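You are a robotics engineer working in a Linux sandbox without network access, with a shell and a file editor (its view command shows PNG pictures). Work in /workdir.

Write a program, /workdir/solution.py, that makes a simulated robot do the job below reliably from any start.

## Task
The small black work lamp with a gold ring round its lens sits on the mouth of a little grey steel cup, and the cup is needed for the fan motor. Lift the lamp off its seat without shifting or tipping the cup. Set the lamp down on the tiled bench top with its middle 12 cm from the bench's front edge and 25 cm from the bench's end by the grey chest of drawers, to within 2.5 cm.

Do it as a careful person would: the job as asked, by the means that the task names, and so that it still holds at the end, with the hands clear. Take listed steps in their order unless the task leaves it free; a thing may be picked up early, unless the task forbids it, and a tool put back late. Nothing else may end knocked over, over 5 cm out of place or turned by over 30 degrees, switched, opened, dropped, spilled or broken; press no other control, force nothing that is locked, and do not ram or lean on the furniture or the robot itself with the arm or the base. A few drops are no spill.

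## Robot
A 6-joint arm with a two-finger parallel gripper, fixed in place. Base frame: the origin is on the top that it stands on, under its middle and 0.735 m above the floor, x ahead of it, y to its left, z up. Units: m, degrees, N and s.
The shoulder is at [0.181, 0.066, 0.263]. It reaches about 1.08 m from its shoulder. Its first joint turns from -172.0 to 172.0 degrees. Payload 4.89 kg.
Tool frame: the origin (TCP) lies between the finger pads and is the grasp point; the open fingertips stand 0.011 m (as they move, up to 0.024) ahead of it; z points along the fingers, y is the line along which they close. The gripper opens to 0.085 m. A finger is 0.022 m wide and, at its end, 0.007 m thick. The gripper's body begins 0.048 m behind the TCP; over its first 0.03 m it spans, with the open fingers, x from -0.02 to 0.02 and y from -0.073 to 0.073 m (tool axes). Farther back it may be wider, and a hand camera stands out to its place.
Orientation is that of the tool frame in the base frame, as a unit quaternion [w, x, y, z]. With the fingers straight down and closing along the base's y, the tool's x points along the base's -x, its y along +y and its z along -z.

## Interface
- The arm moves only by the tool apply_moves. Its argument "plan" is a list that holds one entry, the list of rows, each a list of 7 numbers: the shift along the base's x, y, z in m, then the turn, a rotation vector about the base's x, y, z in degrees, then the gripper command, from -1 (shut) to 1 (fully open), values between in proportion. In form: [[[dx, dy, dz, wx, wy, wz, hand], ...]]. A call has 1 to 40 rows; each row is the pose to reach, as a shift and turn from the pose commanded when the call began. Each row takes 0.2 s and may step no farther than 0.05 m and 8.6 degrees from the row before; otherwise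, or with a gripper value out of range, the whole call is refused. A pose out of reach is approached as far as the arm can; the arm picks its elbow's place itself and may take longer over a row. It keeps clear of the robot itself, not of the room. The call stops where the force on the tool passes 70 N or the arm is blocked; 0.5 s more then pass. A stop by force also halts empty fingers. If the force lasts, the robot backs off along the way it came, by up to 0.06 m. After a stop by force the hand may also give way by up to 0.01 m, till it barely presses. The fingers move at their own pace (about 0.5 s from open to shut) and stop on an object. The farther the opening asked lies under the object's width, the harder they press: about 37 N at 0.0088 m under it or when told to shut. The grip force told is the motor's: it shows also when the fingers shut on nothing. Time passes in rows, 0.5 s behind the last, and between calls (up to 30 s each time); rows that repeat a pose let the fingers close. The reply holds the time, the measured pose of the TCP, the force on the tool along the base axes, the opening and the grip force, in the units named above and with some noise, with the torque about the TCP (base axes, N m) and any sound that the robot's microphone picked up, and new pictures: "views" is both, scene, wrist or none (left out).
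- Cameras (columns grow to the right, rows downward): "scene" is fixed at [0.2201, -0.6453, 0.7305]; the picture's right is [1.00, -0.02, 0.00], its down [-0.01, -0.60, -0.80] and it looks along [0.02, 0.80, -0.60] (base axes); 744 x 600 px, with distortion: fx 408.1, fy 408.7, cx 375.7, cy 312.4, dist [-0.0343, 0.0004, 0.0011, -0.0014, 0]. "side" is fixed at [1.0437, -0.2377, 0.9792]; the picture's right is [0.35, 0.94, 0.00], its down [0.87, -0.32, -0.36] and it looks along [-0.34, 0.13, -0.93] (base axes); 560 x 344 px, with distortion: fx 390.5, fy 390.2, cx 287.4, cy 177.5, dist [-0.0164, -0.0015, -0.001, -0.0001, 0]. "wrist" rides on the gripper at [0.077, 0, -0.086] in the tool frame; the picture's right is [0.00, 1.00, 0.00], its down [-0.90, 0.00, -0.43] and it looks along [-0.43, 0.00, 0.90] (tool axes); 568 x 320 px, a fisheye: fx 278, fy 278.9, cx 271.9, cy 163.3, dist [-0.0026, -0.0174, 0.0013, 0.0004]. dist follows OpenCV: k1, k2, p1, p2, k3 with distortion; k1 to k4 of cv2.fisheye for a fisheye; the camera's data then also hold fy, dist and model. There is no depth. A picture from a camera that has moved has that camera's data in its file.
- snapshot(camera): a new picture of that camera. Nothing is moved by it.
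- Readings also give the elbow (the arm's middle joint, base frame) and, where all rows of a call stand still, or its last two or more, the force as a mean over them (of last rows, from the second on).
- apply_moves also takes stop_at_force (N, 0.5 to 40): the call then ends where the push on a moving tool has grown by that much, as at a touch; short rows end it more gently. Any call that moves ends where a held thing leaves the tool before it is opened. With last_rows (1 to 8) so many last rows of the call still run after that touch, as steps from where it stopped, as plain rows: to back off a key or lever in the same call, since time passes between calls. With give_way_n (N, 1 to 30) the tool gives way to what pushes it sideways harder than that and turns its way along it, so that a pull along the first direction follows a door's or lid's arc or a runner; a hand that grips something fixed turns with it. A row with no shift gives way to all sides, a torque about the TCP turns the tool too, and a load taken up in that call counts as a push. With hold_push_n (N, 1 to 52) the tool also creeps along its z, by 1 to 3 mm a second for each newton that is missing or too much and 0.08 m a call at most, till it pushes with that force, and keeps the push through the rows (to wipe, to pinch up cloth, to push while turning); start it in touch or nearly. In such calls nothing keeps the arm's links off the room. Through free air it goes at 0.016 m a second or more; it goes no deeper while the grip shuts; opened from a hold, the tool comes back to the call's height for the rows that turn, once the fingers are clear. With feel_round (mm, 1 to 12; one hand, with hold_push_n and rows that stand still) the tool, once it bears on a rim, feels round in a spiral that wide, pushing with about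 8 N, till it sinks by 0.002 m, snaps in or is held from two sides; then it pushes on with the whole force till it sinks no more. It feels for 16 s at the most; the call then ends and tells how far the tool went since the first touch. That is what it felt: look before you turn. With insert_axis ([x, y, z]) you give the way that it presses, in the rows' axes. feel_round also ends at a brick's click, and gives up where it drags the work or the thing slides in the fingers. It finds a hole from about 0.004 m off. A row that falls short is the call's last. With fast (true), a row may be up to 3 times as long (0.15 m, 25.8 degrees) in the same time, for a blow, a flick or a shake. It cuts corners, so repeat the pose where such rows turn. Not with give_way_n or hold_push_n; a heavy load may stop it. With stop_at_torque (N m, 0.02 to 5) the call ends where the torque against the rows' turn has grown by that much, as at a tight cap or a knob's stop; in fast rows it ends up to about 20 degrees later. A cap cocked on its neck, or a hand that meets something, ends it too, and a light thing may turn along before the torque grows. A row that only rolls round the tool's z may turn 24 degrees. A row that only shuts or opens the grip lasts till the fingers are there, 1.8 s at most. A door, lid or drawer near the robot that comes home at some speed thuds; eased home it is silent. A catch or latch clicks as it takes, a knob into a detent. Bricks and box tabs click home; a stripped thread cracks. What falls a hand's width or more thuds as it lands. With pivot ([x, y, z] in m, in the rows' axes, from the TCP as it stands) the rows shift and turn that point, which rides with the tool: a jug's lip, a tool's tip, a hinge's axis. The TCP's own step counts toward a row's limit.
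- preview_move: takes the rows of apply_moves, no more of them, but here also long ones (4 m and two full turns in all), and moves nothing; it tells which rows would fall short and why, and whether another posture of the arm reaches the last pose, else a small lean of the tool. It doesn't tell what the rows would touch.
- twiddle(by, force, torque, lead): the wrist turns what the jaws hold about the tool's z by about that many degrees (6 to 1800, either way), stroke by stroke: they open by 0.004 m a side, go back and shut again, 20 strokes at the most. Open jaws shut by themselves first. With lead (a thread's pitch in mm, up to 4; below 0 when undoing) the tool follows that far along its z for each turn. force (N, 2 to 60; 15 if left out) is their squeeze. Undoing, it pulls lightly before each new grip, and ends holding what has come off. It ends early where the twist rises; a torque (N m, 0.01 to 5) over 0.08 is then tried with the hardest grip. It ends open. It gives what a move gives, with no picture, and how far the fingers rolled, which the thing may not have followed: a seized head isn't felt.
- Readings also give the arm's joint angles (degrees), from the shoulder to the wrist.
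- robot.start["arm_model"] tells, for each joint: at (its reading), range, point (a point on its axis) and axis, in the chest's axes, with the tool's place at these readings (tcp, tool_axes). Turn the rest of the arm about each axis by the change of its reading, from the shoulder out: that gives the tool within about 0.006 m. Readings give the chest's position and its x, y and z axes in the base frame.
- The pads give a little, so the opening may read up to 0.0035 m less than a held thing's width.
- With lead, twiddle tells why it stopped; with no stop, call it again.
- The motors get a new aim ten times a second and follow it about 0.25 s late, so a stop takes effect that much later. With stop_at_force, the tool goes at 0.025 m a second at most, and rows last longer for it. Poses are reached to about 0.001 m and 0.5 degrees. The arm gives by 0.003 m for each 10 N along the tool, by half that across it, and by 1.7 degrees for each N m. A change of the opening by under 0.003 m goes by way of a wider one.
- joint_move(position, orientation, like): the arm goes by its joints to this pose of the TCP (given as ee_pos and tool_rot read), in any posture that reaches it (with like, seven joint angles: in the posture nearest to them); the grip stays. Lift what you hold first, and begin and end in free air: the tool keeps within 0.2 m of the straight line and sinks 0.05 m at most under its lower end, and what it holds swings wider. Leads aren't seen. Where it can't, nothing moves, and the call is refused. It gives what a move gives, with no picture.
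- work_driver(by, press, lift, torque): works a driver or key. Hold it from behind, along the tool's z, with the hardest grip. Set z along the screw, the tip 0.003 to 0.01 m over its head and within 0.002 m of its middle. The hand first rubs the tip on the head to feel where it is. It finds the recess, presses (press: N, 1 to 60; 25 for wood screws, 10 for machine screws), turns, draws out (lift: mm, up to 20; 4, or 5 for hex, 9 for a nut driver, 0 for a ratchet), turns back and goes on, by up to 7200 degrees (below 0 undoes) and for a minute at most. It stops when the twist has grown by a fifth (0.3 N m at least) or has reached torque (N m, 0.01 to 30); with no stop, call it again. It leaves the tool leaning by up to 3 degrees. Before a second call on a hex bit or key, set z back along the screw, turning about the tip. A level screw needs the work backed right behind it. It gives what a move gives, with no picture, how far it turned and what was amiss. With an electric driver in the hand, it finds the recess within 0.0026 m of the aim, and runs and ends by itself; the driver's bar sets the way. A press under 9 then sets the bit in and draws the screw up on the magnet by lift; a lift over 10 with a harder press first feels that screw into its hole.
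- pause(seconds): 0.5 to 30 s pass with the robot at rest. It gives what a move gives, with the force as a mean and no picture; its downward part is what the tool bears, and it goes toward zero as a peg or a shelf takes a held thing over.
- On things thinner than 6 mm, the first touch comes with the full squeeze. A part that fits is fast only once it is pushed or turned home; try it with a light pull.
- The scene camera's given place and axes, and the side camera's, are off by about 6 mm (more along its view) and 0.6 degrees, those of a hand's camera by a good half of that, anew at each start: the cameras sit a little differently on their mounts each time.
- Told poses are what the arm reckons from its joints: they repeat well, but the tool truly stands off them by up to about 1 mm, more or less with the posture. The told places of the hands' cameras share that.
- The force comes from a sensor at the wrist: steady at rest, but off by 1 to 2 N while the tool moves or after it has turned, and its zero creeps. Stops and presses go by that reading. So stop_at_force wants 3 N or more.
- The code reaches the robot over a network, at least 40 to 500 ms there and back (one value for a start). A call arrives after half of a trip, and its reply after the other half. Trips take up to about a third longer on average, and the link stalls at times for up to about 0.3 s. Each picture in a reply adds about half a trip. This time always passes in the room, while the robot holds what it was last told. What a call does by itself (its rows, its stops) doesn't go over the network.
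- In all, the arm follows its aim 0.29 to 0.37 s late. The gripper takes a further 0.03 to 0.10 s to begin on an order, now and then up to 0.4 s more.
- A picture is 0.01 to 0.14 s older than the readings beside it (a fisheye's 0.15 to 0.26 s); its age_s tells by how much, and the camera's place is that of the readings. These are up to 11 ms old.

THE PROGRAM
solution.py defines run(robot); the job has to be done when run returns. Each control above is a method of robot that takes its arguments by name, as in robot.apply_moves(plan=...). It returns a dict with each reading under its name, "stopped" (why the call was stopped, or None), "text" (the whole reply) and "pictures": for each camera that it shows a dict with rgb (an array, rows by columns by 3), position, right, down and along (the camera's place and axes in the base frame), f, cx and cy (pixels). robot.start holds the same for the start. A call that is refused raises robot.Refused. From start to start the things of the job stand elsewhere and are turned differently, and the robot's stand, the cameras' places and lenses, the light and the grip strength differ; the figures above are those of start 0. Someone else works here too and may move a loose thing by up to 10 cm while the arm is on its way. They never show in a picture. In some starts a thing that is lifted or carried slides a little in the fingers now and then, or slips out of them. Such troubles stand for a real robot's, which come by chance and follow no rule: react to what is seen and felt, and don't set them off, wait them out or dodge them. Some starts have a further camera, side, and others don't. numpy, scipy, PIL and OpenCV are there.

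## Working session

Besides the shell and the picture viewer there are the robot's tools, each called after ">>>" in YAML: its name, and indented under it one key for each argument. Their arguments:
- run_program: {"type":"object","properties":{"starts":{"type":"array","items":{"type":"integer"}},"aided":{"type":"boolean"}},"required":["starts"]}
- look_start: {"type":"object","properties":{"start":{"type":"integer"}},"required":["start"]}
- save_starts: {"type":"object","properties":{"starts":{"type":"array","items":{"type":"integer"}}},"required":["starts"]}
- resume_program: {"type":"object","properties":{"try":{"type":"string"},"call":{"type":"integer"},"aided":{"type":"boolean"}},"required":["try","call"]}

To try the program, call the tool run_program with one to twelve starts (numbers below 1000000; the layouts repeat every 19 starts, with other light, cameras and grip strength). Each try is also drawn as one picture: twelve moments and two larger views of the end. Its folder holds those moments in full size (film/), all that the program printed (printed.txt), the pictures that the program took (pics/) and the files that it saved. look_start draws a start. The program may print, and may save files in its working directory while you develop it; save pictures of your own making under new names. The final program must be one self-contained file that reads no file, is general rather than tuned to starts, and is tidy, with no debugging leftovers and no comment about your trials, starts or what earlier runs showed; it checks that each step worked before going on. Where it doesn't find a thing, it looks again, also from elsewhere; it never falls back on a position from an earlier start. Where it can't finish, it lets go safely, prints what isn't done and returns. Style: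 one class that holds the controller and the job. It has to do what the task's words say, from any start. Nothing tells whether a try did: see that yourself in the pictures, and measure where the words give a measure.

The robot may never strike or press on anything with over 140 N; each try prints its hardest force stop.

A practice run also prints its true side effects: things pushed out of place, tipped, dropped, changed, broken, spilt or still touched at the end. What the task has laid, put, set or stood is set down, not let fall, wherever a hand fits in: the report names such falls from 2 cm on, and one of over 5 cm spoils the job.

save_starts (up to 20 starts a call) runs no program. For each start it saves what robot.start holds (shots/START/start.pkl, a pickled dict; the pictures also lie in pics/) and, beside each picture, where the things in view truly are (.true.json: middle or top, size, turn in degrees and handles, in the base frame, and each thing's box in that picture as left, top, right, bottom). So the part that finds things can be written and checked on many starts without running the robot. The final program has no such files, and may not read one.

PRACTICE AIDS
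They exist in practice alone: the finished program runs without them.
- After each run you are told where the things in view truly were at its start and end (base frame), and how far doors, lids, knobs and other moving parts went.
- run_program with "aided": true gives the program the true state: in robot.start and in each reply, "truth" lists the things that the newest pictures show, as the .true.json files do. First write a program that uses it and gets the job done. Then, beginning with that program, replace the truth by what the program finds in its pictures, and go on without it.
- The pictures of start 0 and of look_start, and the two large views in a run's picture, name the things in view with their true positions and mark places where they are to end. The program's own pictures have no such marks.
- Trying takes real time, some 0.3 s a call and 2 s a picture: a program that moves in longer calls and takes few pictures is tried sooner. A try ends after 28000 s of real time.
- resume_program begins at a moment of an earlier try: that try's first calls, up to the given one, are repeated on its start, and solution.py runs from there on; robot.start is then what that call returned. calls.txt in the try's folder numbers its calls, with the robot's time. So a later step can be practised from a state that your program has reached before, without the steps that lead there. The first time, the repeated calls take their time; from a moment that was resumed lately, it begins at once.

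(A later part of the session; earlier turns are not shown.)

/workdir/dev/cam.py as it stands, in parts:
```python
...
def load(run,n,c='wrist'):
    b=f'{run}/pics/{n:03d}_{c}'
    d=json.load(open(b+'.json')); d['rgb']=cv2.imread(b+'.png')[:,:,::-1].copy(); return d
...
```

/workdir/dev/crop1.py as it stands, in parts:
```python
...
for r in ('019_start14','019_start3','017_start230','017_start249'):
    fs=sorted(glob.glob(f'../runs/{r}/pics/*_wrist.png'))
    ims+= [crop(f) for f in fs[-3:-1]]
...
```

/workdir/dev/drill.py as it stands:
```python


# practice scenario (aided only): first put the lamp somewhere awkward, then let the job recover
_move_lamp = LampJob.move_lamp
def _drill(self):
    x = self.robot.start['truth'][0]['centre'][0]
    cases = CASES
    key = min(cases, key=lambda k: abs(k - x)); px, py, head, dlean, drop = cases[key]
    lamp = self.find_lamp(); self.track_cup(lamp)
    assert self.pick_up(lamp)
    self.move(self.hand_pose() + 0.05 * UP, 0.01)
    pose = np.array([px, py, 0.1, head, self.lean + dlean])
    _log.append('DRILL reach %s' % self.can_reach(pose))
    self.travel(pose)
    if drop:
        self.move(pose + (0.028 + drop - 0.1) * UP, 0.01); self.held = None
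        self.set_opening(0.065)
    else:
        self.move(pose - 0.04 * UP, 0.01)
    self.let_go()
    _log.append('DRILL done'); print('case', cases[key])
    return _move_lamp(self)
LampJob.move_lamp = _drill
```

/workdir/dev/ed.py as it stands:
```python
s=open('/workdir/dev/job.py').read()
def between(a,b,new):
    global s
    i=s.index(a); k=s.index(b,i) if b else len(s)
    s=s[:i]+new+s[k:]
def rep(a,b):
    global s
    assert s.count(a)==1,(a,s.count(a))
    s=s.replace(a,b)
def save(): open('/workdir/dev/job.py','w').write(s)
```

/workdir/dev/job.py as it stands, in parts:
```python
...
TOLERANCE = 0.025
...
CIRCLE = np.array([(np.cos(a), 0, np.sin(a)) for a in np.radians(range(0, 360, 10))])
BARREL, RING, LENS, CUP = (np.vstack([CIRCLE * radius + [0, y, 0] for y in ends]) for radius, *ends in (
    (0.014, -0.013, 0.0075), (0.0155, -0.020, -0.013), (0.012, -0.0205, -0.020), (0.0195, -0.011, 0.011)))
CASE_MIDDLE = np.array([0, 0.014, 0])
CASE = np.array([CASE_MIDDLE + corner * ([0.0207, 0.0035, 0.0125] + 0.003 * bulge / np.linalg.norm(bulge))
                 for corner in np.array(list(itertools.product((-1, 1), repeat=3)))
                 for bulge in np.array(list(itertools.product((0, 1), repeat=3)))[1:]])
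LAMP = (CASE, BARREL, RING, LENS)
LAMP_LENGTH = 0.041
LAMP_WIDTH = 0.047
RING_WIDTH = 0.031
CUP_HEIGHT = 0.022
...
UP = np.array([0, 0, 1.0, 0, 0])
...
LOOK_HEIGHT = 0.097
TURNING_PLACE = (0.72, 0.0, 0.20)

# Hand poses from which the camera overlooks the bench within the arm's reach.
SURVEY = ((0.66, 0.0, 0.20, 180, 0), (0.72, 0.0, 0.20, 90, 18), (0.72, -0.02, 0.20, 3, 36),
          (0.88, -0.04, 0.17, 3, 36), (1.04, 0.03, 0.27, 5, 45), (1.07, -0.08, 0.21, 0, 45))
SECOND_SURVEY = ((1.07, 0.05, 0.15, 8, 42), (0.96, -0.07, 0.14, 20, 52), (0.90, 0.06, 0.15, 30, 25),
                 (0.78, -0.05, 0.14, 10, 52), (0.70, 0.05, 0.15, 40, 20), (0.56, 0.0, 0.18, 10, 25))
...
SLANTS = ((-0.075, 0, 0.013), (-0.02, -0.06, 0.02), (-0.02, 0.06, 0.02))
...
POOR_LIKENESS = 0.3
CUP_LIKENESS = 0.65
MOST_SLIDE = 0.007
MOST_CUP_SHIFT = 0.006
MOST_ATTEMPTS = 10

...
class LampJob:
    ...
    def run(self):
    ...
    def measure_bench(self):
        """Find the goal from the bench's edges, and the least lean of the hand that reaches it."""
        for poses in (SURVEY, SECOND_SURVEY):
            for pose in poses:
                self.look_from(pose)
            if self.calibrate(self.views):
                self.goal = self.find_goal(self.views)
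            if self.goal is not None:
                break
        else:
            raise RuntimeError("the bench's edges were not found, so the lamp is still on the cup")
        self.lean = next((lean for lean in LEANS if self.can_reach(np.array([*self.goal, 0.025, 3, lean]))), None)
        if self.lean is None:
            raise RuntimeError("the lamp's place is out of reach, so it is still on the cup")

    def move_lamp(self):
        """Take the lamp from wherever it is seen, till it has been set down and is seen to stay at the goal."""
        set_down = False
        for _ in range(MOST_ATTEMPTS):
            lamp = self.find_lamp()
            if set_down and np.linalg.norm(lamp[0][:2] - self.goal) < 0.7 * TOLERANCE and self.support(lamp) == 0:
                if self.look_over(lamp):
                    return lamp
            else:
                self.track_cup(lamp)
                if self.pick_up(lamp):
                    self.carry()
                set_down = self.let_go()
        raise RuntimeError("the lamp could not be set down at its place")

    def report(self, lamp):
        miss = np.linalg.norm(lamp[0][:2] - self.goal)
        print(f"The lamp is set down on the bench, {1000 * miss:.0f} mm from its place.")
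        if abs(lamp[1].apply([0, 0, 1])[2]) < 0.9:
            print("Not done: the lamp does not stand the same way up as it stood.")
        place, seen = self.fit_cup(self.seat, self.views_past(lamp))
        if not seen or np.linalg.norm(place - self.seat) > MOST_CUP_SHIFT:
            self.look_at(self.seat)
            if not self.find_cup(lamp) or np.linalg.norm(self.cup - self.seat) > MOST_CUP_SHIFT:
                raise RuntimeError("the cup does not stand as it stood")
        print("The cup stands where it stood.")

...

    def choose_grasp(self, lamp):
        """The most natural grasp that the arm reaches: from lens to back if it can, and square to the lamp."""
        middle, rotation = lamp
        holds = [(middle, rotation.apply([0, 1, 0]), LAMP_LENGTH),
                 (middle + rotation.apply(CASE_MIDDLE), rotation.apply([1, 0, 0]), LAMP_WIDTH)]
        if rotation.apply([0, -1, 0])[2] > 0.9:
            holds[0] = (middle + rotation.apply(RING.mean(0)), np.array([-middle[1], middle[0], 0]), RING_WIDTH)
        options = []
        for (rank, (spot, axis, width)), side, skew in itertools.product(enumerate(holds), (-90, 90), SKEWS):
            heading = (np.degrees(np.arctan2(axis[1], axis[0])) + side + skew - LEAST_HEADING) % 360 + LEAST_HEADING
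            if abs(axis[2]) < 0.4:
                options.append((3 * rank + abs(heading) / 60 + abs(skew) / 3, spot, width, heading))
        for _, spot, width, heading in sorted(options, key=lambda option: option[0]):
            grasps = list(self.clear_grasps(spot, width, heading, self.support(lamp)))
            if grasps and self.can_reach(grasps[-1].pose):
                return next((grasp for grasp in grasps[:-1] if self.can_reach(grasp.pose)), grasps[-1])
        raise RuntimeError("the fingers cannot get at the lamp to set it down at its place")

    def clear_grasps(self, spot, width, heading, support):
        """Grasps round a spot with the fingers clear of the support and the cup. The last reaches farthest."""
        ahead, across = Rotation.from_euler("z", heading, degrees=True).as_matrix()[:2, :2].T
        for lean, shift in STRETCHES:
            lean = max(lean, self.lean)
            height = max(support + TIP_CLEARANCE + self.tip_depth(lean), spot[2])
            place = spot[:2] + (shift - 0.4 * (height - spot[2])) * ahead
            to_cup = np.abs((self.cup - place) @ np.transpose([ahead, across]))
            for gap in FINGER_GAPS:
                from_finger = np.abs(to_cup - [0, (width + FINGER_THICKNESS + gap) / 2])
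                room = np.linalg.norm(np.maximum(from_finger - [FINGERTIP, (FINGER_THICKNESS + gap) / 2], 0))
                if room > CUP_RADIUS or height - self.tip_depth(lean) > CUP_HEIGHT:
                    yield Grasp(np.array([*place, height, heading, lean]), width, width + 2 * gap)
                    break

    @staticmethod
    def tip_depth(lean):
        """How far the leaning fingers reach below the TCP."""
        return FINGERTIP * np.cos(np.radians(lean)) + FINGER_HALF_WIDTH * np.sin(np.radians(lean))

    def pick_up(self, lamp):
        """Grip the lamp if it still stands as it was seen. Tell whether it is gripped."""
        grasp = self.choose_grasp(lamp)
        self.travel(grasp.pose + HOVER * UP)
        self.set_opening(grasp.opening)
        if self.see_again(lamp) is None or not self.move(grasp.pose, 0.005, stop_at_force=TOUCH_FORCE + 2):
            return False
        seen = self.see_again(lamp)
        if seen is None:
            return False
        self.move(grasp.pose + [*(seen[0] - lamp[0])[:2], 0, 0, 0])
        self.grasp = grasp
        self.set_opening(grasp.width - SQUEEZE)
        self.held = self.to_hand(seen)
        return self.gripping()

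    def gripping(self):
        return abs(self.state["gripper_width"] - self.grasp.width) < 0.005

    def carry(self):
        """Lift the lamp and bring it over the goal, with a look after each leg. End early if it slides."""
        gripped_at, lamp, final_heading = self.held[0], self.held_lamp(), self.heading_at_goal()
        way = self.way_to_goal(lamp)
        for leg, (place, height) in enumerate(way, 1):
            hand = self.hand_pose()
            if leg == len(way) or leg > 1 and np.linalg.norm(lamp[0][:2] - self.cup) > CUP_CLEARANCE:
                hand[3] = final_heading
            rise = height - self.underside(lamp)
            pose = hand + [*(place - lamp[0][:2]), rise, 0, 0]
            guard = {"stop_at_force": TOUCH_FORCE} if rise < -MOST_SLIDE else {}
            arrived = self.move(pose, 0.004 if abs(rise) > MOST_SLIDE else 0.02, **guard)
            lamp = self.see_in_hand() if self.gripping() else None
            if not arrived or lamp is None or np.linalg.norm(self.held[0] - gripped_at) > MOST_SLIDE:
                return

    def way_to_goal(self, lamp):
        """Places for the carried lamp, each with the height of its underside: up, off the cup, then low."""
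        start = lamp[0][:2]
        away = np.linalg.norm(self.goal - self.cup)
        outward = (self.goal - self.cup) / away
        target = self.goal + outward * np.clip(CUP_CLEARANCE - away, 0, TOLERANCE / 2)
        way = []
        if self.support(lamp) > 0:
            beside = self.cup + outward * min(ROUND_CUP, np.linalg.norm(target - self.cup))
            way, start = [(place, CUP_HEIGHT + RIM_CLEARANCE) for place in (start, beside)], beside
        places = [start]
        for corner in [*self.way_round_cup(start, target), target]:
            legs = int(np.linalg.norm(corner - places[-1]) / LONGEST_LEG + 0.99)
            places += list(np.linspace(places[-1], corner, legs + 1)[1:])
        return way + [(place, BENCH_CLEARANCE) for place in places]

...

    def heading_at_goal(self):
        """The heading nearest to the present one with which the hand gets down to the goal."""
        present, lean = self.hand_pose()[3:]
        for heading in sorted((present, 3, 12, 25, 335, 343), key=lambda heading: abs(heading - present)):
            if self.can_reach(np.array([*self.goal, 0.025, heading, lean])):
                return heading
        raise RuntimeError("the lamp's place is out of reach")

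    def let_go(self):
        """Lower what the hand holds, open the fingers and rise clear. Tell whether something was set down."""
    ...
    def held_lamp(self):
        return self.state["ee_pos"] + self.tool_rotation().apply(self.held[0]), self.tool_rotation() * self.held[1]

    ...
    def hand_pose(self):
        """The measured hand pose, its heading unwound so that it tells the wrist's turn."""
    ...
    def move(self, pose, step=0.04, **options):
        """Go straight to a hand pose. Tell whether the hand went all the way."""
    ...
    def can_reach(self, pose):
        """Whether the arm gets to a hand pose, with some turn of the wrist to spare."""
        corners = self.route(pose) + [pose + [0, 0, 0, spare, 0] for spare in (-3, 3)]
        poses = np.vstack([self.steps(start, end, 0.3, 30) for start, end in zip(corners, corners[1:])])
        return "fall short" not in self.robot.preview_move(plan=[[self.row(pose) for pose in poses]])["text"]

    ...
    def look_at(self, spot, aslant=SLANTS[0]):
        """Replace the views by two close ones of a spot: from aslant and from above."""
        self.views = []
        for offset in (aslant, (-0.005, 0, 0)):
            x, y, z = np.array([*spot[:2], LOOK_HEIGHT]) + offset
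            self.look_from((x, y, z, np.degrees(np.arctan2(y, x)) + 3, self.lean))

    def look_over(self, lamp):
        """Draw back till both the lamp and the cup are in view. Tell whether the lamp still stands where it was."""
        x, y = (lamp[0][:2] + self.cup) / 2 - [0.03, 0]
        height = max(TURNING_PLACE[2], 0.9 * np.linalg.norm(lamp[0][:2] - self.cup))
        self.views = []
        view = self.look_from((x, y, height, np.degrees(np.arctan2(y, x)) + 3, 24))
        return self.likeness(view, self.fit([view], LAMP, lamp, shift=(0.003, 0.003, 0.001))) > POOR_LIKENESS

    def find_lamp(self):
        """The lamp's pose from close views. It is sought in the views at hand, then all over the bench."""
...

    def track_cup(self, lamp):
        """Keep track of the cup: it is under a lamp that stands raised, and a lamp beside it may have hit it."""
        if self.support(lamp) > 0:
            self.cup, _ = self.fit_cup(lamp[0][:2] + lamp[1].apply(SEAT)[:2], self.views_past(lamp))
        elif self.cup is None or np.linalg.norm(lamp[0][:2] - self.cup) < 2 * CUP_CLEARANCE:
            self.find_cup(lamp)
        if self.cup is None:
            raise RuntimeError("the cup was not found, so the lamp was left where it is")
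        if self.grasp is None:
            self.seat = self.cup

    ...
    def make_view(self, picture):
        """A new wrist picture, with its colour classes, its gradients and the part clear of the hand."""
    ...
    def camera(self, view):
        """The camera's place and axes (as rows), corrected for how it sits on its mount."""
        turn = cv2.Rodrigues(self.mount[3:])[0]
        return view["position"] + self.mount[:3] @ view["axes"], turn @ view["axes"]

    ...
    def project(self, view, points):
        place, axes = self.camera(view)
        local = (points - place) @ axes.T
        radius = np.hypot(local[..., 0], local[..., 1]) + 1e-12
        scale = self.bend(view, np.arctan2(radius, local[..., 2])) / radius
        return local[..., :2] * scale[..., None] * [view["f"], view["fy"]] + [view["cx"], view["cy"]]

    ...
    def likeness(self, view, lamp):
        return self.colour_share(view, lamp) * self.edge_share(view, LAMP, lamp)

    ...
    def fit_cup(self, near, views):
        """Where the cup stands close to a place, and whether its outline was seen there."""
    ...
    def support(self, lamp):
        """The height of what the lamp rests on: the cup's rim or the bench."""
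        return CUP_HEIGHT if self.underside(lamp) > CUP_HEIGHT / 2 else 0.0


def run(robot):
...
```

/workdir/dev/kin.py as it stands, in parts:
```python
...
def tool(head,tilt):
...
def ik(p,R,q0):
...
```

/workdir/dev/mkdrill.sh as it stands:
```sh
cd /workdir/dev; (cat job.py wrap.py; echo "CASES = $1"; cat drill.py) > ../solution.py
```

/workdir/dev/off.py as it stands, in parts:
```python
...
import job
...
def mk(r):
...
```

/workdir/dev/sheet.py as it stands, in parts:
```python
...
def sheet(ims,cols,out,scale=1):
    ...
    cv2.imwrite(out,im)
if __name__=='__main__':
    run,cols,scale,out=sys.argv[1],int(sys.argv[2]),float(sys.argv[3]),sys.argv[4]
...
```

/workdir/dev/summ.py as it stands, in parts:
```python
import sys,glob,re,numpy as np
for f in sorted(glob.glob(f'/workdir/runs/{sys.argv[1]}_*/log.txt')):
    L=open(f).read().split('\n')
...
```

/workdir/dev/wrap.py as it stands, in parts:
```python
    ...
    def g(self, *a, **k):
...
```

```bash
cd /workdir/dev && grep -B3 'pick_up.*False' ../runs/019_start3/log.txt | cut -c1-170; cat > t10.py <<'EOF'
from off import *
import json,re
from multiprocessing import Pool
def contrast(j,v,lamp):
    disc=np.vstack([CIRCLE[::3][:,[0,2,1]]*r for r in (0.001,0.002)])
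    out=[]
    for x in np.arange(-0.020,0.0201,0.0025):
        px=j.project(v,lamp[0]+lamp[1].apply(disc+[x,0.014,0.0155])).astype(np.float32)[None]
        out.append(cv2.remap(v['shade'],px,None,cv2.INTER_LINEAR).mean())
    return out
def one(run):
    L=open(run+'/log.txt').read().split('\n')
    m=[l for l in L if l.startswith('calibrate')][-1]; mount=np.array(eval(m[m.rindex('['):]))
    lamps=[]
    for l in L:
        q=re.match(r'spot_lamp \(\(v v\).*-> \((\[.*?\]) R(\[.*?\])\)',l)
        if q: lamps.append((np.array(eval(q[1])),Rotation.from_euler('yxz',eval(q[2]),degrees=True)))
    j=mk(dict(gripper_width=.085,tool_rot=[0,0,1,0],ee_pos=[0,0,5])); j.mount=mount; j.hide=lambda *a:None
    res=[]
    for f in sorted(glob.glob(run+'/pics/*_wrist.png'))[1:]:
        p=json.load(open(f[:-3]+'json'))
        if not .2<p['position'][2]<.24: continue
        p['rgb']=cv2.imread(f)[:,:,::-1]; p['position']=np.array(p['position']); v=j.make_view(p)
        best=max(lamps,key=lambda l:j.likeness(v,l))
        if j.likeness(v,best)>.62 and best[1].apply([0,0,1])[2]>.9: res.append((run.split('/')[-1],f[-13:-10],p['position'][2],best[0][0],contrast(j,v,best)))
    return res
if __name__=='__main__':
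    runs=[f[:-8] for f in sorted(glob.glob('../runs/0[0-2]*/log.txt')) if f.split('/')[2][:3]>='008']
    R=sum(Pool(4).map(one,runs),[]); pickle.dump(R,open('btn.pkl','wb'))
    C=np.array([r[4] for r in R]); np.set_printoptions(precision=2)
    print(len(R)); print((C-C[:,8:9]).mean(0)); print((C-C[:,8:9]).std(0))
    for name,s in (('14-11',C[:,14]-C[:,11]),('14-2',C[:,14]-C[:,2]),('dd',C[:,14]-C[:,11]-(C[:,11]-C[:,8]))):
        o=np.argsort(s); print(name,np.percentile(s,[5,50,95]),[(R[k][0][:3]+R[k][0][9:],R[k][1],round(float(s[k]),3)) for k in o[:16]])
EOF
python3 t10.py
```

```text
see_again (([0.747, -0.019, 0.0201] R[88.0, 17.0, -37.0])) -> ([0.7471, -0.0176, 0.0212] R[89.0, 18.0, -38.0]) 0.73
move ([0.7497, -0.0196, 0.0283, 142.6765, 36.0]) -> True t=75.0 at [0.7496, -0.0192, 0.0287, 143.0146, 35.953] w=0.0647 f=[-0.21, 0.17, -0.1]  []
set_opening (0.0300) -> None t=77.7 at [0.7506, -0.0192, 0.0329, 142.9627, 35.8954] w=0.0472 f=[-0.25, 0.65, 4.89]  []
pick_up (([0.747, -0.019, 0.0201] R[88.0, 17.0, -37.0])) -> False 
485
[-0.08 -0.06 -0.05 -0.05 -0.05 -0.04 -0.02 -0.01  0.    0.01  0.01  0.    0.02  0.17  0.19  0.1  -0.08]
[0.25 0.2  0.11 0.09 0.07 0.05 0.03 0.02 0.   0.08 0.21 0.3  0.38 0.44 0.46 0.48 0.49]
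14-11 [0.06 0.21 0.3 ] [('017272', '078', -4.384), ('008102', '077', -2.519), ('018100', '068', -2.499), ('020405', '074', -0.099), ('01914', '098', -0.054), ('01937', '127', -0.045), ('01937', '091', -0.043), ('01937', '054', -0.019), ('01914', '056', -0.012), ('01937', '058', -0.011), ('01937', '061', -0.01), ('01937', '133', -0.007), ('01937', '130', -0.006), ('01937', '095', -0.004), ('01937', '098', -0.002), ('00837', '077', 0.0)]
14-2 [0.01 0.29 0.5 ] [('018100', '068', -4.817), ('017272', '078', -4.48), ('008103', '070', -4.47), ('020405', '074', -4.464), ('008102', '077', -2.557), ('01914', '098', -0.302), ('01937', '054', -0.084), ('009100', '071', -0.08), ('01914', '056', -0.074), ('00937', '109', -0.072), ('00937', '069', -0.064), ('01937', '058', -0.053), ('018100', '100', -0.047), ('009100', '067', -0.043), ('018100', '075', -0.041), ('018100', '164', -0.035)]
dd [0.07 0.16 0.31] [('017272', '078', -4.281), ('008102', '077', -2.504), ('018100', '068', -0.183), ('01937', '091', -0.037), ('01937', '127', -0.034), ('01937', '133', -0.027), ('01937', '098', -0.016), ('01914', '062', -0.004), ('01914', '101', -0.003), ('01937', '058', -0.002), ('01937', '061', -0.002), ('00837', '077', 0.0), ('01937', '130', 0.0), ('01937', '054', 0.001), ('01937', '095', 0.004), ('01914', '056', 0.012)]
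```

```bash
cd /workdir/dev && python3 - <<'EOF'
import pickle,numpy as np
R=pickle.load(open('btn.pkl','rb'))
for nm,sel in (('top',lambda r:r[2]<.216),('slant',lambda r:r[2]>.222)):
    Q=[r for r in R if sel(r)]; C=np.array([r[4] for r in Q])
    down=np.array([r[0] in('019_start14','019_start37') and int(r[1])>50 for r in Q])
    b=(C[:,13]+C[:,14])/2
    for name,s in (('b-11',b-C[:,11]),('dd',b-C[:,11]-(C[:,11]-C[:,8])*.83)):
        o=[k for k in np.argsort(s) if not down[k]]
        print(nm,len(Q),name,'down',np.sort(s[down]).round(2)[[0,-2,-1]],'up',[(Q[k][0][:3]+'_'+Q[k][0][9:],Q[k][1],round(float(s[k]),2)) for k in o[:9]],np.percentile(s[~down],[10,50]).round(2))
EOF
```

```text
top 327 b-11 down [-0.06  0.    0.03] up [('018_100', '068', -2.5), ('008_102', '077', -1.19), ('018_100', '164', -0.01), ('008_37', '077', 0.0), ('018_100', '131', 0.01), ('018_100', '170', 0.02), ('018_100', '100', 0.03), ('018_100', '075', 0.03), ('018_100', '138', 0.04)] [0.15 0.18]
top 327 dd down [-0.03  0.04  0.07] up [('008_102', '077', -1.18), ('018_100', '068', -0.58), ('008_37', '077', 0.0), ('018_100', '164', 0.0), ('018_100', '170', 0.0), ('018_100', '131', 0.03), ('018_100', '138', 0.03), ('019_37', '033', 0.04), ('018_100', '100', 0.05)] [0.1  0.14]
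slant 157 b-11 down [-0.01  0.    0.02] up [('017_272', '078', -4.38), ('020_405', '074', -0.1), ('008_103', '070', 0.0), ('009_100', '071', 0.06), ('009_12', '065', 0.1), ('018_100', '104', 0.16), ('009_100', '064', 0.16), ('018_14', '059', 0.16), ('009_3', '115', 0.17)] [0.19 0.25]
slant 157 dd down [-0.    0.    0.01] up [('017_272', '078', -4.3), ('009_12', '065', 0.08), ('009_100', '064', 0.11), ('018_100', '104', 0.12), ('018_100', '135', 0.12), ('009_100', '071', 0.12), ('018_100', '167', 0.13), ('018_100', '199', 0.15), ('010_117', '030', 0.16)] [0.2  0.26]
```

```bash
cd /workdir/dev && python3 - <<'EOF'
import cv2,glob,sys
from sheet import sheet
ims=[]
for r,n in (('018_start100',75),('018_start100',100),('018_start100',104),('018_start100',138),('018_start100',170),('019_start37',33),('019_start37',58),('019_start37',61),('019_start14',62),('019_start14',59)):
    im=cv2.imread(f'../runs/{r}/pics/{n:03d}_wrist.png')[80:270,222:322]; im=cv2.resize((255*(im/255)**.7).astype('uint8'),None,fx=2.2,fy=2.2,interpolation=cv2.INTER_CUBIC); cv2.putText(im,r[9:]+' %d'%n,(5,20),0,.6,(0,255,0),2); ims.append(im)
sheet(ims,5,'btn2.png')
EOF
```

```text
(no output)
```

View /workdir/dev/btn2.png

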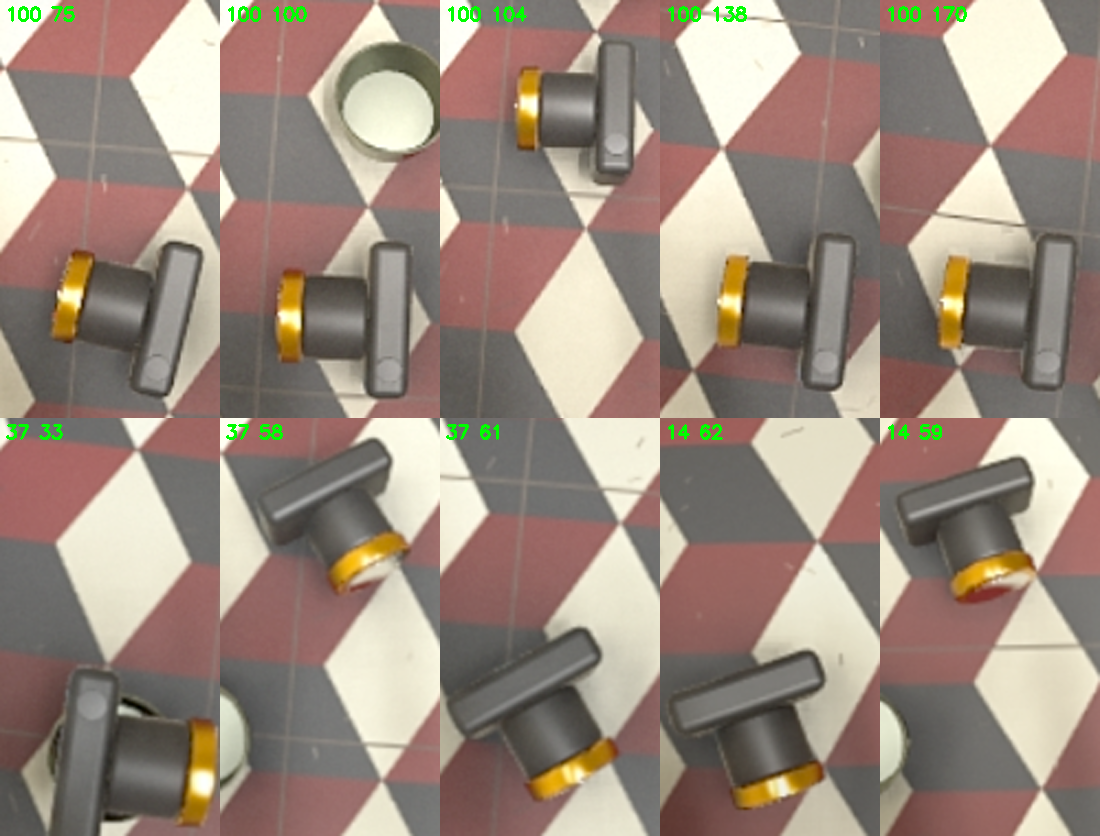

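```bash
cd /workdir/dev && python3 - <<'EOF'
from ed import *
rep('''LAMP_WIDTH = 0.047
''','''LAMP_WIDTH = 0.050
''')
rep('''LAMP = (CASE, BARREL, RING, LENS)
''','''LAMP = (CASE, BARREL, RING, LENS)
BUTTON = CASE_MIDDLE + [0.014, 0, 0.0155] + 0.002 * CIRCLE[:, [0, 2, 1]]
''')
rep('''TURNING_PLACE = (0.72, 0.0, 0.20)
''','''TURNING_PLACE = (0.72, 0.0, 0.20)

# A lamp that has fallen over is rolled between these leans, at a place where the arm reaches both.
ROLLING_LEANS = (50, -22)
ROLLING_PLACES = np.array([(0.64, 0.05), (0.80, 0.05)])
''')
rep('''CUP_LIKENESS = 0.65
''','''CUP_LIKENESS = 0.65
BUTTON_CONTRAST = 0.07
''')
rep('MOST_ATTEMPTS = 10','MOST_ATTEMPTS = 14')
between('    def move_lamp(self):','        place, seen = self.fit_cup(self.seat','''    def move_lamp(self):
        """Take the lamp from wherever it is seen, till it has been set down and is seen to stay at the goal."""
        set_down = False
        for _ in range(MOST_ATTEMPTS):
            lamp = self.find_lamp()
            at_goal = np.linalg.norm(lamp[0][:2] - self.goal) < 0.7 * TOLERANCE and self.support(lamp) == 0
            if set_down and at_goal and self.lies_level(lamp):
                if self.look_over(lamp):
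                    return lamp
                continue
            upright = self.grasp is None or self.lies_level(lamp) and self.find_button(lamp)
            self.track_cup(lamp)
            if not upright:
                self.roll_over(lamp)
            elif self.pick_up(lamp, self.lean):
                self.carry(self.goal)
            set_down = self.let_go() and upright
        raise RuntimeError("the lamp could not be set down upright at its place")

    def report(self, lamp):
        miss = np.linalg.norm(lamp[0][:2] - self.goal)
        print(f"The lamp is set down on the bench, {1000 * miss:.0f} mm from its place.")
''')
between('    def choose_grasp(self, lamp):','        options = []','''    def choose_grasp(self, lamp, least_lean):
        """The most natural grasp that the arm reaches: from lens to back if it can, and square to the lamp."""
        middle, rotation = lamp
        case, ring = middle + rotation.apply([CASE_MIDDLE, RING.mean(0)])
        sideways, backward, upward = rotation.as_matrix().T
        holds = [(middle, backward, LAMP_LENGTH), (case, sideways, LAMP_WIDTH)]
        if backward[2] < -0.9:
            holds = [(ring, sideways, RING_WIDTH), (ring, upward, RING_WIDTH)]
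        elif abs(sideways[2]) > 0.8:
            holds[1] = (ring, upward, RING_WIDTH)
''')
rep('heading, self.support(lamp)))','heading, least_lean, self.support(lamp)))')
rep('def clear_grasps(self, spot, width, heading, support):','def clear_grasps(self, spot, width, heading, least_lean, support):')
rep('lean = max(lean, self.lean)','lean = max(lean, least_lean)')
rep('FINGER_HALF_WIDTH * np.sin(np.radians(lean))','FINGER_HALF_WIDTH * abs(np.sin(np.radians(lean)))')
rep('def pick_up(self, lamp):','def pick_up(self, lamp, least_lean):')
rep('self.choose_grasp(lamp)','self.choose_grasp(lamp, least_lean)')
rep('''abs(self.state["gripper_width"] - self.grasp.width) < 0.005''','''-0.005 < self.state["gripper_width"] - self.grasp.width < 0.008''')
rep('''    def carry(self):
        """Lift the lamp and bring it over the goal, with a look after each leg. End early if it slides."""
        gripped_at, lamp, final_heading = self.held[0], self.held_lamp(), self.heading_at_goal()
        way = self.way_to_goal(lamp)
''','''    def roll_over(self, lamp):
        """One step in righting a lamp that has fallen over: bring it to a free place, or roll it there by a side."""
        place = max(ROLLING_PLACES, key=lambda place: np.linalg.norm(place - self.cup))
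        if np.linalg.norm(lamp[0][:2] - place) > LAMP_LENGTH:
            if self.pick_up(lamp, self.lean):
                self.carry(place)
        elif self.pick_up(lamp, ROLLING_LEANS[0]):
            raised = self.hand_pose() + LAMP_WIDTH / 2 * UP
            if self.move(raised, 0.004) and self.gripping():
                self.move(np.array([*raised[:4], ROLLING_LEANS[1]]))

    def carry(self, goal):
        """Lift the lamp and bring it over a goal, with a look after each leg. End early if it slides."""
        gripped_at, lamp, final_heading = self.held[0], self.held_lamp(), self.heading_at(goal)
        way = self.way_to(goal, lamp)
''')
rep('def way_to_goal(self, lamp):','def way_to(self, goal, lamp):')
rep('''        away = np.linalg.norm(self.goal - self.cup)
        outward = (self.goal - self.cup) / away
        target = self.goal + outward''','''        away = np.linalg.norm(goal - self.cup)
        outward = (goal - self.cup) / away
        target = goal + outward''')
rep('''    def heading_at_goal(self):
        """The heading nearest to the present one with which the hand gets down to the goal."""''','''    def heading_at(self, goal):
        """The heading nearest to the present one with which the hand gets down to a goal."""''')
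rep('''            if self.can_reach(np.array([*self.goal, 0.025, heading, lean])):''','''            if self.can_reach(np.array([*goal, 0.025, heading, lean])):''')
rep('''    def track_cup(self, lamp):''','''    def find_button(self, lamp):
        """Seek the button, a paler spot on top of the lamp's case, in the views at hand and then from other sides."""
        spots = lamp[0] + np.array([lamp[1].apply(BUTTON - [aside, 0, 0]) for aside in (0, 0.007)])
        for aslant in (None, *SLANTS[1:]):
            if aslant is not None:
                self.look_at(lamp[0], aslant)
            for view in self.views:
                pixels = self.project(view, spots).astype(np.float32)
                button, case = cv2.remap(view["shade"], pixels, None, cv2.INTER_LINEAR, borderMode=cv2.BORDER_REPLICATE)
                if button.mean() - case.mean() > BUTTON_CONTRAST:
                    return True
        return False

    def track_cup(self, lamp):''')
rep('''    @staticmethod
    def underside(lamp):''','''    @staticmethod
    def lies_level(lamp):
        return lamp[1].apply([0, 0, 1])[2] > 0.9

    @staticmethod
    def underside(lamp):''')
save()
EOF
sed -n '/def move_lamp/,/def withdraw/p' job.py
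sed -i 's/way_to_goal/way_to/; s/heading_at_goal/heading_at find_button roll_over/' wrap.py
sed -i 's/assert self.pick_up(lamp)/assert self.pick_up(lamp, self.lean)/' drill.py
python3 - <<'EOF'
import sys; sys.path.insert(0,'/workdir/dev')
from kin import *
np.set_printoptions(precision=0,suppress=True)
for p in [(.60,.05,.03),(.64,.05,.03),(.80,.05,.03),(.84,.05,.03)]:
  for head in (5,60,120,170,240,300):
    o=[]
    for tilt in (50,-22):
        q,e=ik(np.array(p),tool(head,tilt),[0,40,0,90,130,90,180-head]); o+=[q[[1,3,4,5,6]],round(e,1)]
    print(p[0],head,*o)
EOF
```

```text
    def move_lamp(self):
        """Take the lamp from wherever it is seen, till it has been set down and is seen to stay at the goal."""
        set_down = False
        for _ in range(MOST_ATTEMPTS):
            lamp = self.find_lamp()
            at_goal = np.linalg.norm(lamp[0][:2] - self.goal) < 0.7 * TOLERANCE and self.support(lamp) == 0
            if set_down and at_goal and self.lies_level(lamp):
                if self.look_over(lamp):
                    return lamp
                continue
            upright = self.grasp is None or self.lies_level(lamp) and self.find_button(lamp)
            self.track_cup(lamp)
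            if not upright:
                self.roll_over(lamp)
            elif self.pick_up(lamp, self.lean):
                self.carry(self.goal)
            set_down = self.let_go() and upright
        raise RuntimeError("the lamp could not be set down upright at its place")

    def report(self, lamp):
        miss = np.linalg.norm(lamp[0][:2] - self.goal)
        print(f"The lamp is set down on the bench, {1000 * miss:.0f} mm from its place.")
        place, seen = self.fit_cup(self.seat, self.views_past(lamp))
        if not seen or np.linalg.norm(place - self.seat) > MOST_CUP_SHIFT:
            self.look_at(self.seat)
            if not self.find_cup(lamp) or np.linalg.norm(self.cup - self.seat) > MOST_CUP_SHIFT:
                raise RuntimeError("the cup does not stand as it stood")
        print("The cup stands where it stood.")

    def withdraw(self):
0.6 5 [ 57. 137. 242.  74. 166.] 0.0 [ 40. 100. 118.  94. 169.] 0.0
0.6 60 [ 43. 130. 171.  40.  89.] 0.0 [ 38. 107. 134. 109. 121.] 0.0
0.6 120 [46. 94. 97. 62. 27.] 0.0 [ 37. 122. 171. 109.  57.] 0.0
0.6 170 [54. 76. 80. 89.  0.] 0.0 [ 38. 130. 190.  90.   1.] 0.0
0.6 240 [ 49.  91. 104. 128. -41.] 0.0 [ 34. 125. 164.  68. -78.] 0.0
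0.6 300 [  50.  121.  194.  136. -120.] 0.0 [  36.  109.  129.   75. -138.] 0.0
0.64 5 [ 56. 131. 235.  75. 167.] 0.0 [ 43.  92. 114.  94. 169.] 0.0
0.64 60 [ 45. 123. 170.  40.  93.] 0.0 [ 42. 100. 130. 109. 121.] 0.0
0.64 120 [50. 87. 94. 61. 28.] 0.0 [ 40. 116. 167. 109.  57.] 0.0
0.64 170 [59. 66. 74. 89.  1.] 0.0 [ 39. 124. 185.  91.   2.] 0.0
0.64 240 [ 52.  83. 100. 128. -41.] 0.0 [ 37. 118. 160.  69. -77.] 0.0
0.64 300 [  51.  115.  190.  136. -121.] 0.0 [  40.  102.  126.   75. -137.] 0.0
0.8 5 [ 58. 105. 212.  78. 170.] 0.0 [ 62.  54.  94.  94. 170.] 0.0
0.8 60 [ 55.  95. 160.  41. 103.] 0.0 [ 58.  66. 112. 109. 121.] 0.0
0.8 120 [69. 45. 74. 58. 31.] 0.0 [ 52.  86. 150. 109.  58.] 0.0
0.8 170 [90. -0. 43. 88.  2.] 24.7 [ 50.  96. 167.  91.   4.] 0.0
0.8 240 [ 72.  41.  78. 129. -42.] 0.0 [ 50.  89. 145.  69. -72.] 0.0
0.8 300 [  60.   88.  173.  135. -124.] 0.0 [  56.   68.  109.   74. -134.] 0.0
0.84 5 [ 60.  98. 207.  79. 170.] 0.0 [ 69.  39.  87.  94. 171.] 0.0
0.84 60 [ 58.  87. 157.  41. 105.] 0.0 [ 63.  54. 106. 109. 122.] 0.0
0.84 120 [78. 27. 65. 58. 32.] 0.0 [ 56.  78. 145. 109.  58.] 0.0
0.84 170 [89. -0. 46. 87.  2.] 55.8 [ 53.  88. 162.  92.   4.] 0.0
0.84 240 [ 82.  19.  67. 129. -43.] 0.0 [ 54.  80. 141.  69. -71.] 0.0
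0.84 300 [  63.   80.  168.  135. -124.] 0.0 [  61.   57.  103.   74. -133.] 0.0
```

```bash
cd /workdir/dev && bash mkdrill.sh "{.689:(0.705,-0.006,0,0,0.037), .679:(0.70,-0.006,0,0,0.037), .87:(0.895,0.058,0,0,0.037), 1.023:(1.035,-0.007,0,0,0.037), .814:(.842,-0.006,0,0,0.037), .977:(0.985,-0.006,0,0,0.037)}"
cat > story.sh <<'EOF'
sed -n "/${2:-DRILL done}/,\$p" /workdir/runs/$1/log.txt | python3 -c "
import sys,re
out=[];w=''
for l in sys.stdin:
    l=l.strip(); r=l.split('-> ')[-1].replace(', ',',').replace('.0,',',').replace('.0]',']')
    if l.startswith('set_opening'): w=re.search(r'w=(\S+)',l)[1]
    if l.startswith('spot_lamp ((v v)'): out.append('\n'+re.sub(r'(0\.\d{3})\d',r'\1',r))
    elif l.startswith('choose_grasp'): g=eval(r[1:r.index(']')+1]); out.append('g(h%.0f l%.0f w%s)'%(g[3],g[4],r.split()[-2][3:5]))
    elif l.startswith('pick_up'): out.append('pick'+r[0]+w)
    elif l.startswith(('find_button','let_go','look_over')): out.append(l.split()[0]+r[0])
    elif l.startswith('see_'): out.append('.' if 'None' not in l else l.split()[0]+'None')
    elif 'left the tool' in l: out.append('LEFT')
    elif l.startswith('can_reach'): out.append('x')
print(' '.join(out))"
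EOF
```

```text
(no output)
```

>>> run_program:
  starts: [3,14,37,12,100,101]
  aided: true

```text
start 3: the program ran to its end; ended at 216 s after 162 calls; force stops 0; side effects: none; picture: runs/021_start3/film.png
truly, at the start (base frame, m): small work lamp middle [0.689, -0.006, 0.038], turned 0.0 degrees; tiled bench top top [0.35, 0.0, 0.0], turned 0.0 degrees; soldering gun plug middle [0.424, 0.168, 0.039], turned -9.0 degrees; power strip switch middle [0.43, 0.2, 0.03], turned to 12.0 degrees (shut -12.0, open 12.0); soldering gun cord middle [0.421, 0.229, 0.023]; power strip middle [0.437, 0.247, 0.014], turned -9.0 degrees; steel wire middle [0.5, 0.397, 0.047], turned 0.0 degrees; red analogue probe middle [0.466, 0.381, 0.049], turned -71.0 degrees; thermostat middle [0.586, 0.39, 0.055], turned 35.0 degrees; steel cap middle [0.577, 0.341, 0.008], turned 0.0 degrees; black analogue probe middle [0.371, 0.403, 0.049], turned -148.0 degrees; steel motor cap middle [0.689, 0.0, 0.011], turned 0.0 degrees; paper scrap middle [0.381, 0.416, 0.045], its own corners [[0.368, 0.381, 0.045], [0.411, 0.394, 0.045], [0.394, 0.452, 0.045], [0.351, 0.439, 0.045]], 100% lying open; red multimeter probe middle [0.284, 0.32, 0.004], turned 160.0 degrees; brass fitting middle [0.547, 0.443, 0.063], turned 23.0 degrees; fan plug middle [0.655, 0.372, 0.034], turned -10.0 degrees
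truly, at the end (base frame, m): small work lamp middle [1.091, -0.013, 0.016], turned -155.0 degrees; tiled bench top top [0.35, 0.0, 0.0], turned 0.0 degrees; steel motor cap middle [0.688, 0.001, 0.011], turned 0.0 degrees; work lamp button middle [1.083, -0.031, 0.029], slid to -0.0 (shut 0.0, open 0.002); fan cord middle [0.837, 0.273, 0.007]; block battery middle [1.03, 0.209, 0.01], turned 170.0 degrees; block battery middle [1.09, 0.209, 0.01], turned -170.0 degrees; cartridge fuse middle [1.03, 0.298, 0.006], turned 0.0 degrees; fan plug middle [0.655, 0.372, 0.034], turned -10.0 degrees
truly, parts that move: power strip switch turns from -12 (shut) to 12 (open) degrees: 12 at the start, 12 to 12 on the way, 12 at the end; work lamp button slides from 0 (shut) to 2 (open) mm: -0 at the start, -0 to -0 on the way, -0 at the end
case (0.705, -0.006, 0, 0, 0.037)
The lamp is set down on the bench, 1 mm from its place.
The cup stands where it stood.

start 14: the program ran to its end; ended at 489 s after 298 calls; force stops 0; side effects: none; picture: runs/021_start14/film.png
truly, at the start (base frame, m): small work lamp middle [0.679, -0.006, 0.038], turned 0.0 degrees; tiled bench top top [0.35, 0.0, 0.0], turned 0.0 degrees; stout screwdriver middle [0.568, 0.488, 0.099], turned 50.0 degrees; steel wire middle [0.5, 0.397, 0.047], turned 0.0 degrees; red analogue probe middle [0.466, 0.381, 0.049], turned -71.0 degrees; thermostat middle [0.586, 0.39, 0.055], turned 35.0 degrees; brass fitting middle [0.547, 0.443, 0.063], turned 23.0 degrees; small flat screwdriver middle [0.531, 0.493, 0.07], turned -5.0 degrees; soldering gun trigger middle [0.397, 0.488, 0.1], slid to -0.0 (shut 0.0, open 0.004); screw middle [0.486, 0.474, 0.058], turned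 -90.0 degrees; screw middle [0.484, 0.486, 0.065], turned -93.0 degrees; small flat screwdriver middle [0.532, 0.492, 0.056], turned 0.0 degrees; screw middle [0.503, 0.475, 0.057], turned 93.0 degrees; small flat screwdriver middle [0.571, 0.492, 0.056], turned -1.0 degrees; soldering gun middle [0.391, 0.497, 0.106], turned 2.0 degrees; fine flat screwdriver middle [0.536, 0.608, 0.131], turned -3.0 degrees
truly, at the end (base frame, m): small work lamp middle [1.09, -0.011, 0.016], turned -158.0 degrees; tiled bench top top [0.35, 0.0, 0.0], turned 0.0 degrees; steel motor cap middle [0.679, 0.0, 0.011], turned 0.0 degrees; work lamp button middle [1.082, -0.029, 0.029], slid to -0.0 (shut 0.0, open 0.002); fan cord middle [0.837, 0.273, 0.007]; block battery middle [1.03, 0.209, 0.01], turned 170.0 degrees; block battery middle [1.09, 0.209, 0.01], turned -170.0 degrees; cartridge fuse middle [1.03, 0.298, 0.006], turned 0.0 degrees; fan plug middle [0.655, 0.372, 0.034], turned -10.0 degrees
truly, parts that move: soldering gun trigger slides from 0 (shut) to 4 (open) mm: -0 at the start, -0 to -0 on the way, -0 at the end; power strip switch turns from -12 (shut) to 12 (open) degrees: 12 at the start, 12 to 12 on the way, 12 at the end; work lamp button slides from 0 (shut) to 2 (open) mm: -0 at the start, -0 to -0 on the way, -0 at the end; fan dial turns from 90 (shut) to 180 (open) degrees: 90 at the start, 90 to 90 on the way, 90 at the end
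case (0.7, -0.006, 0, 0, 0.037)
The lamp is set down on the bench, 1 mm from its place.
The cup stands where it stood.

start 37: the program ran to its end; ended at 398 s after 272 calls; force stops 0; side effects: none; picture: runs/021_start37/film.png
truly, at the start (base frame, m): small work lamp middle [0.87, 0.066, 0.038], turned 0.0 degrees; tiled bench top top [0.35, 0.0, 0.0], turned 0.0 degrees; soldering gun plug middle [0.424, 0.168, 0.039], turned -9.0 degrees; power strip switch middle [0.43, 0.2, 0.03], turned to 12.0 degrees (shut -12.0, open 12.0); soldering gun cord middle [0.421, 0.229, 0.023]; steel motor cap middle [0.87, 0.072, 0.011], turned 0.0 degrees; power strip middle [0.437, 0.247, 0.014], turned -9.0 degrees; steel cap middle [0.577, 0.341, 0.008], turned 0.0 degrees; fan plug middle [0.655, 0.372, 0.034], turned -10.0 degrees; thermostat middle [0.586, 0.39, 0.055], turned 35.0 degrees; fan cord middle [0.837, 0.273, 0.007]; socket block middle [0.655, 0.372, 0.012], turned -10.0 degrees; washer middle [0.545, 0.407, 0.046], turned 0.0 degrees; steel wire middle [0.5, 0.397, 0.047], turned 0.0 degrees; washer middle [0.529, 0.409, 0.046], turned 0.0 degrees; red analogue probe middle [0.466, 0.381, 0.049], turned -71.0 degrees
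truly, at the end (base frame, m): small work lamp middle [1.09, -0.01, 0.016], turned -155.0 degrees; tiled bench top top [0.35, 0.0, 0.0], turned 0.0 degrees; steel motor cap middle [0.87, 0.072, 0.011], turned 0.0 degrees; work lamp button middle [1.082, -0.028, 0.029], slid to -0.0 (shut 0.0, open 0.002); block battery middle [1.03, 0.209, 0.01], turned 170.0 degrees; fan cord middle [0.837, 0.273, 0.007]; block battery middle [1.09, 0.209, 0.01], turned -170.0 degrees; cartridge fuse middle [1.03, 0.298, 0.006], turned 0.0 degrees; cartridge fuse middle [1.091, 0.298, 0.006], turned 20.0 degrees; dusting brush middle [1.218, 0.239, 0.006], turned 80.0 degrees
truly, parts that move: power strip switch turns from -12 (shut) to 12 (open) degrees: 12 at the start, 12 to 12 on the way, 12 at the end; work lamp button slides from 0 (shut) to 2 (open) mm: -0 at the start, -0 to -0 on the way, -0 at the end; fan dial turns from 90 (shut) to 180 (open) degrees: 90 at the start, 90 to 90 on the way, 90 at the end
case (0.895, 0.058, 0, 0, 0.037)
The lamp is set down on the bench, 1 mm from its place.
The cup stands where it stood.

start 12: the program ran to its end; ended at 65 s after 58 calls; force stops 0; side effects: work lamp tipped; picture: runs/021_start12/film.png
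truly, at the start (base frame, m): small work lamp middle [1.023, -0.006, 0.038], turned 0.0 degrees; tiled bench top top [0.35, 0.0, 0.0], turned 0.0 degrees; soldering gun plug middle [0.424, 0.168, 0.039], turned -9.0 degrees; power strip switch middle [0.43, 0.2, 0.03], turned to 12.0 degrees (shut -12.0, open 12.0); soldering gun cord middle [0.421, 0.229, 0.023]; power strip middle [0.437, 0.247, 0.014], turned -9.0 degrees; steel cap middle [0.577, 0.341, 0.008], turned 0.0 degrees; red multimeter probe middle [0.284, 0.32, 0.004], turned 160.0 degrees; steel wire middle [0.5, 0.397, 0.047], turned 0.0 degrees; red analogue probe middle [0.466, 0.381, 0.049], turned -71.0 degrees; thermostat middle [0.586, 0.39, 0.055], turned 35.0 degrees; black analogue probe middle [0.371, 0.403, 0.049], turned -148.0 degrees; paper scrap middle [0.381, 0.416, 0.045], its own corners [[0.368, 0.381, 0.045], [0.411, 0.394, 0.045], [0.394, 0.452, 0.045], [0.351, 0.439, 0.045]], 100% lying open; fan plug middle [0.655, 0.372, 0.034], turned -10.0 degrees; red clip lead middle [0.222, 0.317, 0.015]; screw middle [0.495, 0.445, 0.062], turned -28.0 degrees
truly, at the end (base frame, m): small work lamp middle [1.06, -0.026, 0.021], turned -43.0 degrees; tiled bench top top [0.35, 0.0, 0.0], turned 0.0 degrees; steel motor cap middle [1.021, 0.005, 0.011], turned -6.0 degrees; block battery middle [1.03, 0.209, 0.01], turned 170.0 degrees; block battery middle [1.09, 0.209, 0.01], turned -170.0 degrees; cartridge fuse middle [1.03, 0.298, 0.006], turned 0.0 degrees; cartridge fuse middle [1.091, 0.298, 0.006], turned 20.0 degrees; fan cord middle [0.837, 0.273, 0.007]; dusting brush middle [1.218, 0.239, 0.006], turned 80.0 degrees
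truly, parts that move: power strip switch turns from -12 (shut) to 12 (open) degrees: 12 at the start, 12 to 12 on the way, 12 at the end; work lamp button slides from 0 (shut) to 2 (open) mm: -0 at the start, -0 to -0 on the way, -0 at the end
case (1.035, -0.007, 0, 0, 0.037)
Not done: the fingers cannot get at the lamp to set it down at its place.

start 100: the program ran to its end; ended at 285 s after 194 calls; force stops 0; side effects: none; picture: runs/021_start100/film.png
truly, at the start (base frame, m): small work lamp middle [0.814, -0.006, 0.038], turned 0.0 degrees; tiled bench top top [0.35, 0.0, 0.0], turned 0.0 degrees
truly, at the end (base frame, m): small work lamp middle [1.09, -0.009, 0.016], turned -158.0 degrees; tiled bench top top [0.35, 0.0, 0.0], turned 0.0 degrees; steel motor cap middle [0.814, 0.0, 0.011], turned 0.0 degrees; work lamp button middle [1.081, -0.027, 0.029], slid to -0.0 (shut 0.0, open 0.002); block battery middle [1.03, 0.209, 0.01], turned 170.0 degrees; fan cord middle [0.837, 0.273, 0.007]; block battery middle [1.09, 0.209, 0.01], turned -170.0 degrees; cartridge fuse middle [1.03, 0.298, 0.006], turned 0.0 degrees; cartridge fuse middle [1.091, 0.298, 0.006], turned 20.0 degrees
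truly, parts that move: power strip switch turns from -12 (shut) to 12 (open) degrees: 12 at the start, 12 to 12 on the way, 12 at the end; work lamp button slides from 0 (shut) to 2 (open) mm: -0 at the start, -0 to -0 on the way, -0 at the end; fan dial turns from 90 (shut) to 180 (open) degrees: 90 at the start, 90 to 90 on the way, 90 at the end
case (0.842, -0.006, 0, 0, 0.037)
The lamp is set down on the bench, 1 mm from its place.
The cup stands where it stood.

start 101: the program ran to its end; ended at 589 s after 444 calls; force stops 0; side effects: none; picture: runs/021_start101/film.png
truly, at the start (base frame, m): small work lamp middle [0.977, -0.006, 0.038], turned 0.0 degrees; tiled bench top top [0.35, 0.0, 0.0], turned 0.0 degrees; soldering gun plug middle [0.424, 0.168, 0.039], turned -9.0 degrees; power strip switch middle [0.43, 0.2, 0.03], turned to 12.0 degrees (shut -12.0, open 12.0); soldering gun cord middle [0.421, 0.229, 0.023]; power strip middle [0.437, 0.247, 0.014], turned -9.0 degrees
truly, at the end (base frame, m): small work lamp middle [1.091, -0.01, 0.016], turned -155.0 degrees; tiled bench top top [0.35, 0.0, 0.0], turned 0.0 degrees; steel motor cap middle [0.975, 0.007, 0.011], turned 1.0 degrees; block battery middle [1.03, 0.209, 0.01], turned 170.0 degrees; block battery middle [1.09, 0.209, 0.01], turned -170.0 degrees; fan cord middle [0.837, 0.273, 0.007]; cartridge fuse middle [1.03, 0.298, 0.006], turned 0.0 degrees; cartridge fuse middle [1.091, 0.298, 0.006], turned 20.0 degrees; dusting brush middle [1.218, 0.239, 0.006], turned 80.0 degrees
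truly, parts that move: power strip switch turns from -12 (shut) to 12 (open) degrees: 12 at the start, 12 to 12 on the way, 12 at the end; work lamp button slides from 0 (shut) to 2 (open) mm: -0 at the start, -0 to -0 on the way, -0 at the end
case (0.985, -0.006, 0, 0, 0.037)
The lamp is set down on the bench, 1 mm from its place.
Not done: the cup does not stand as it stood.
```

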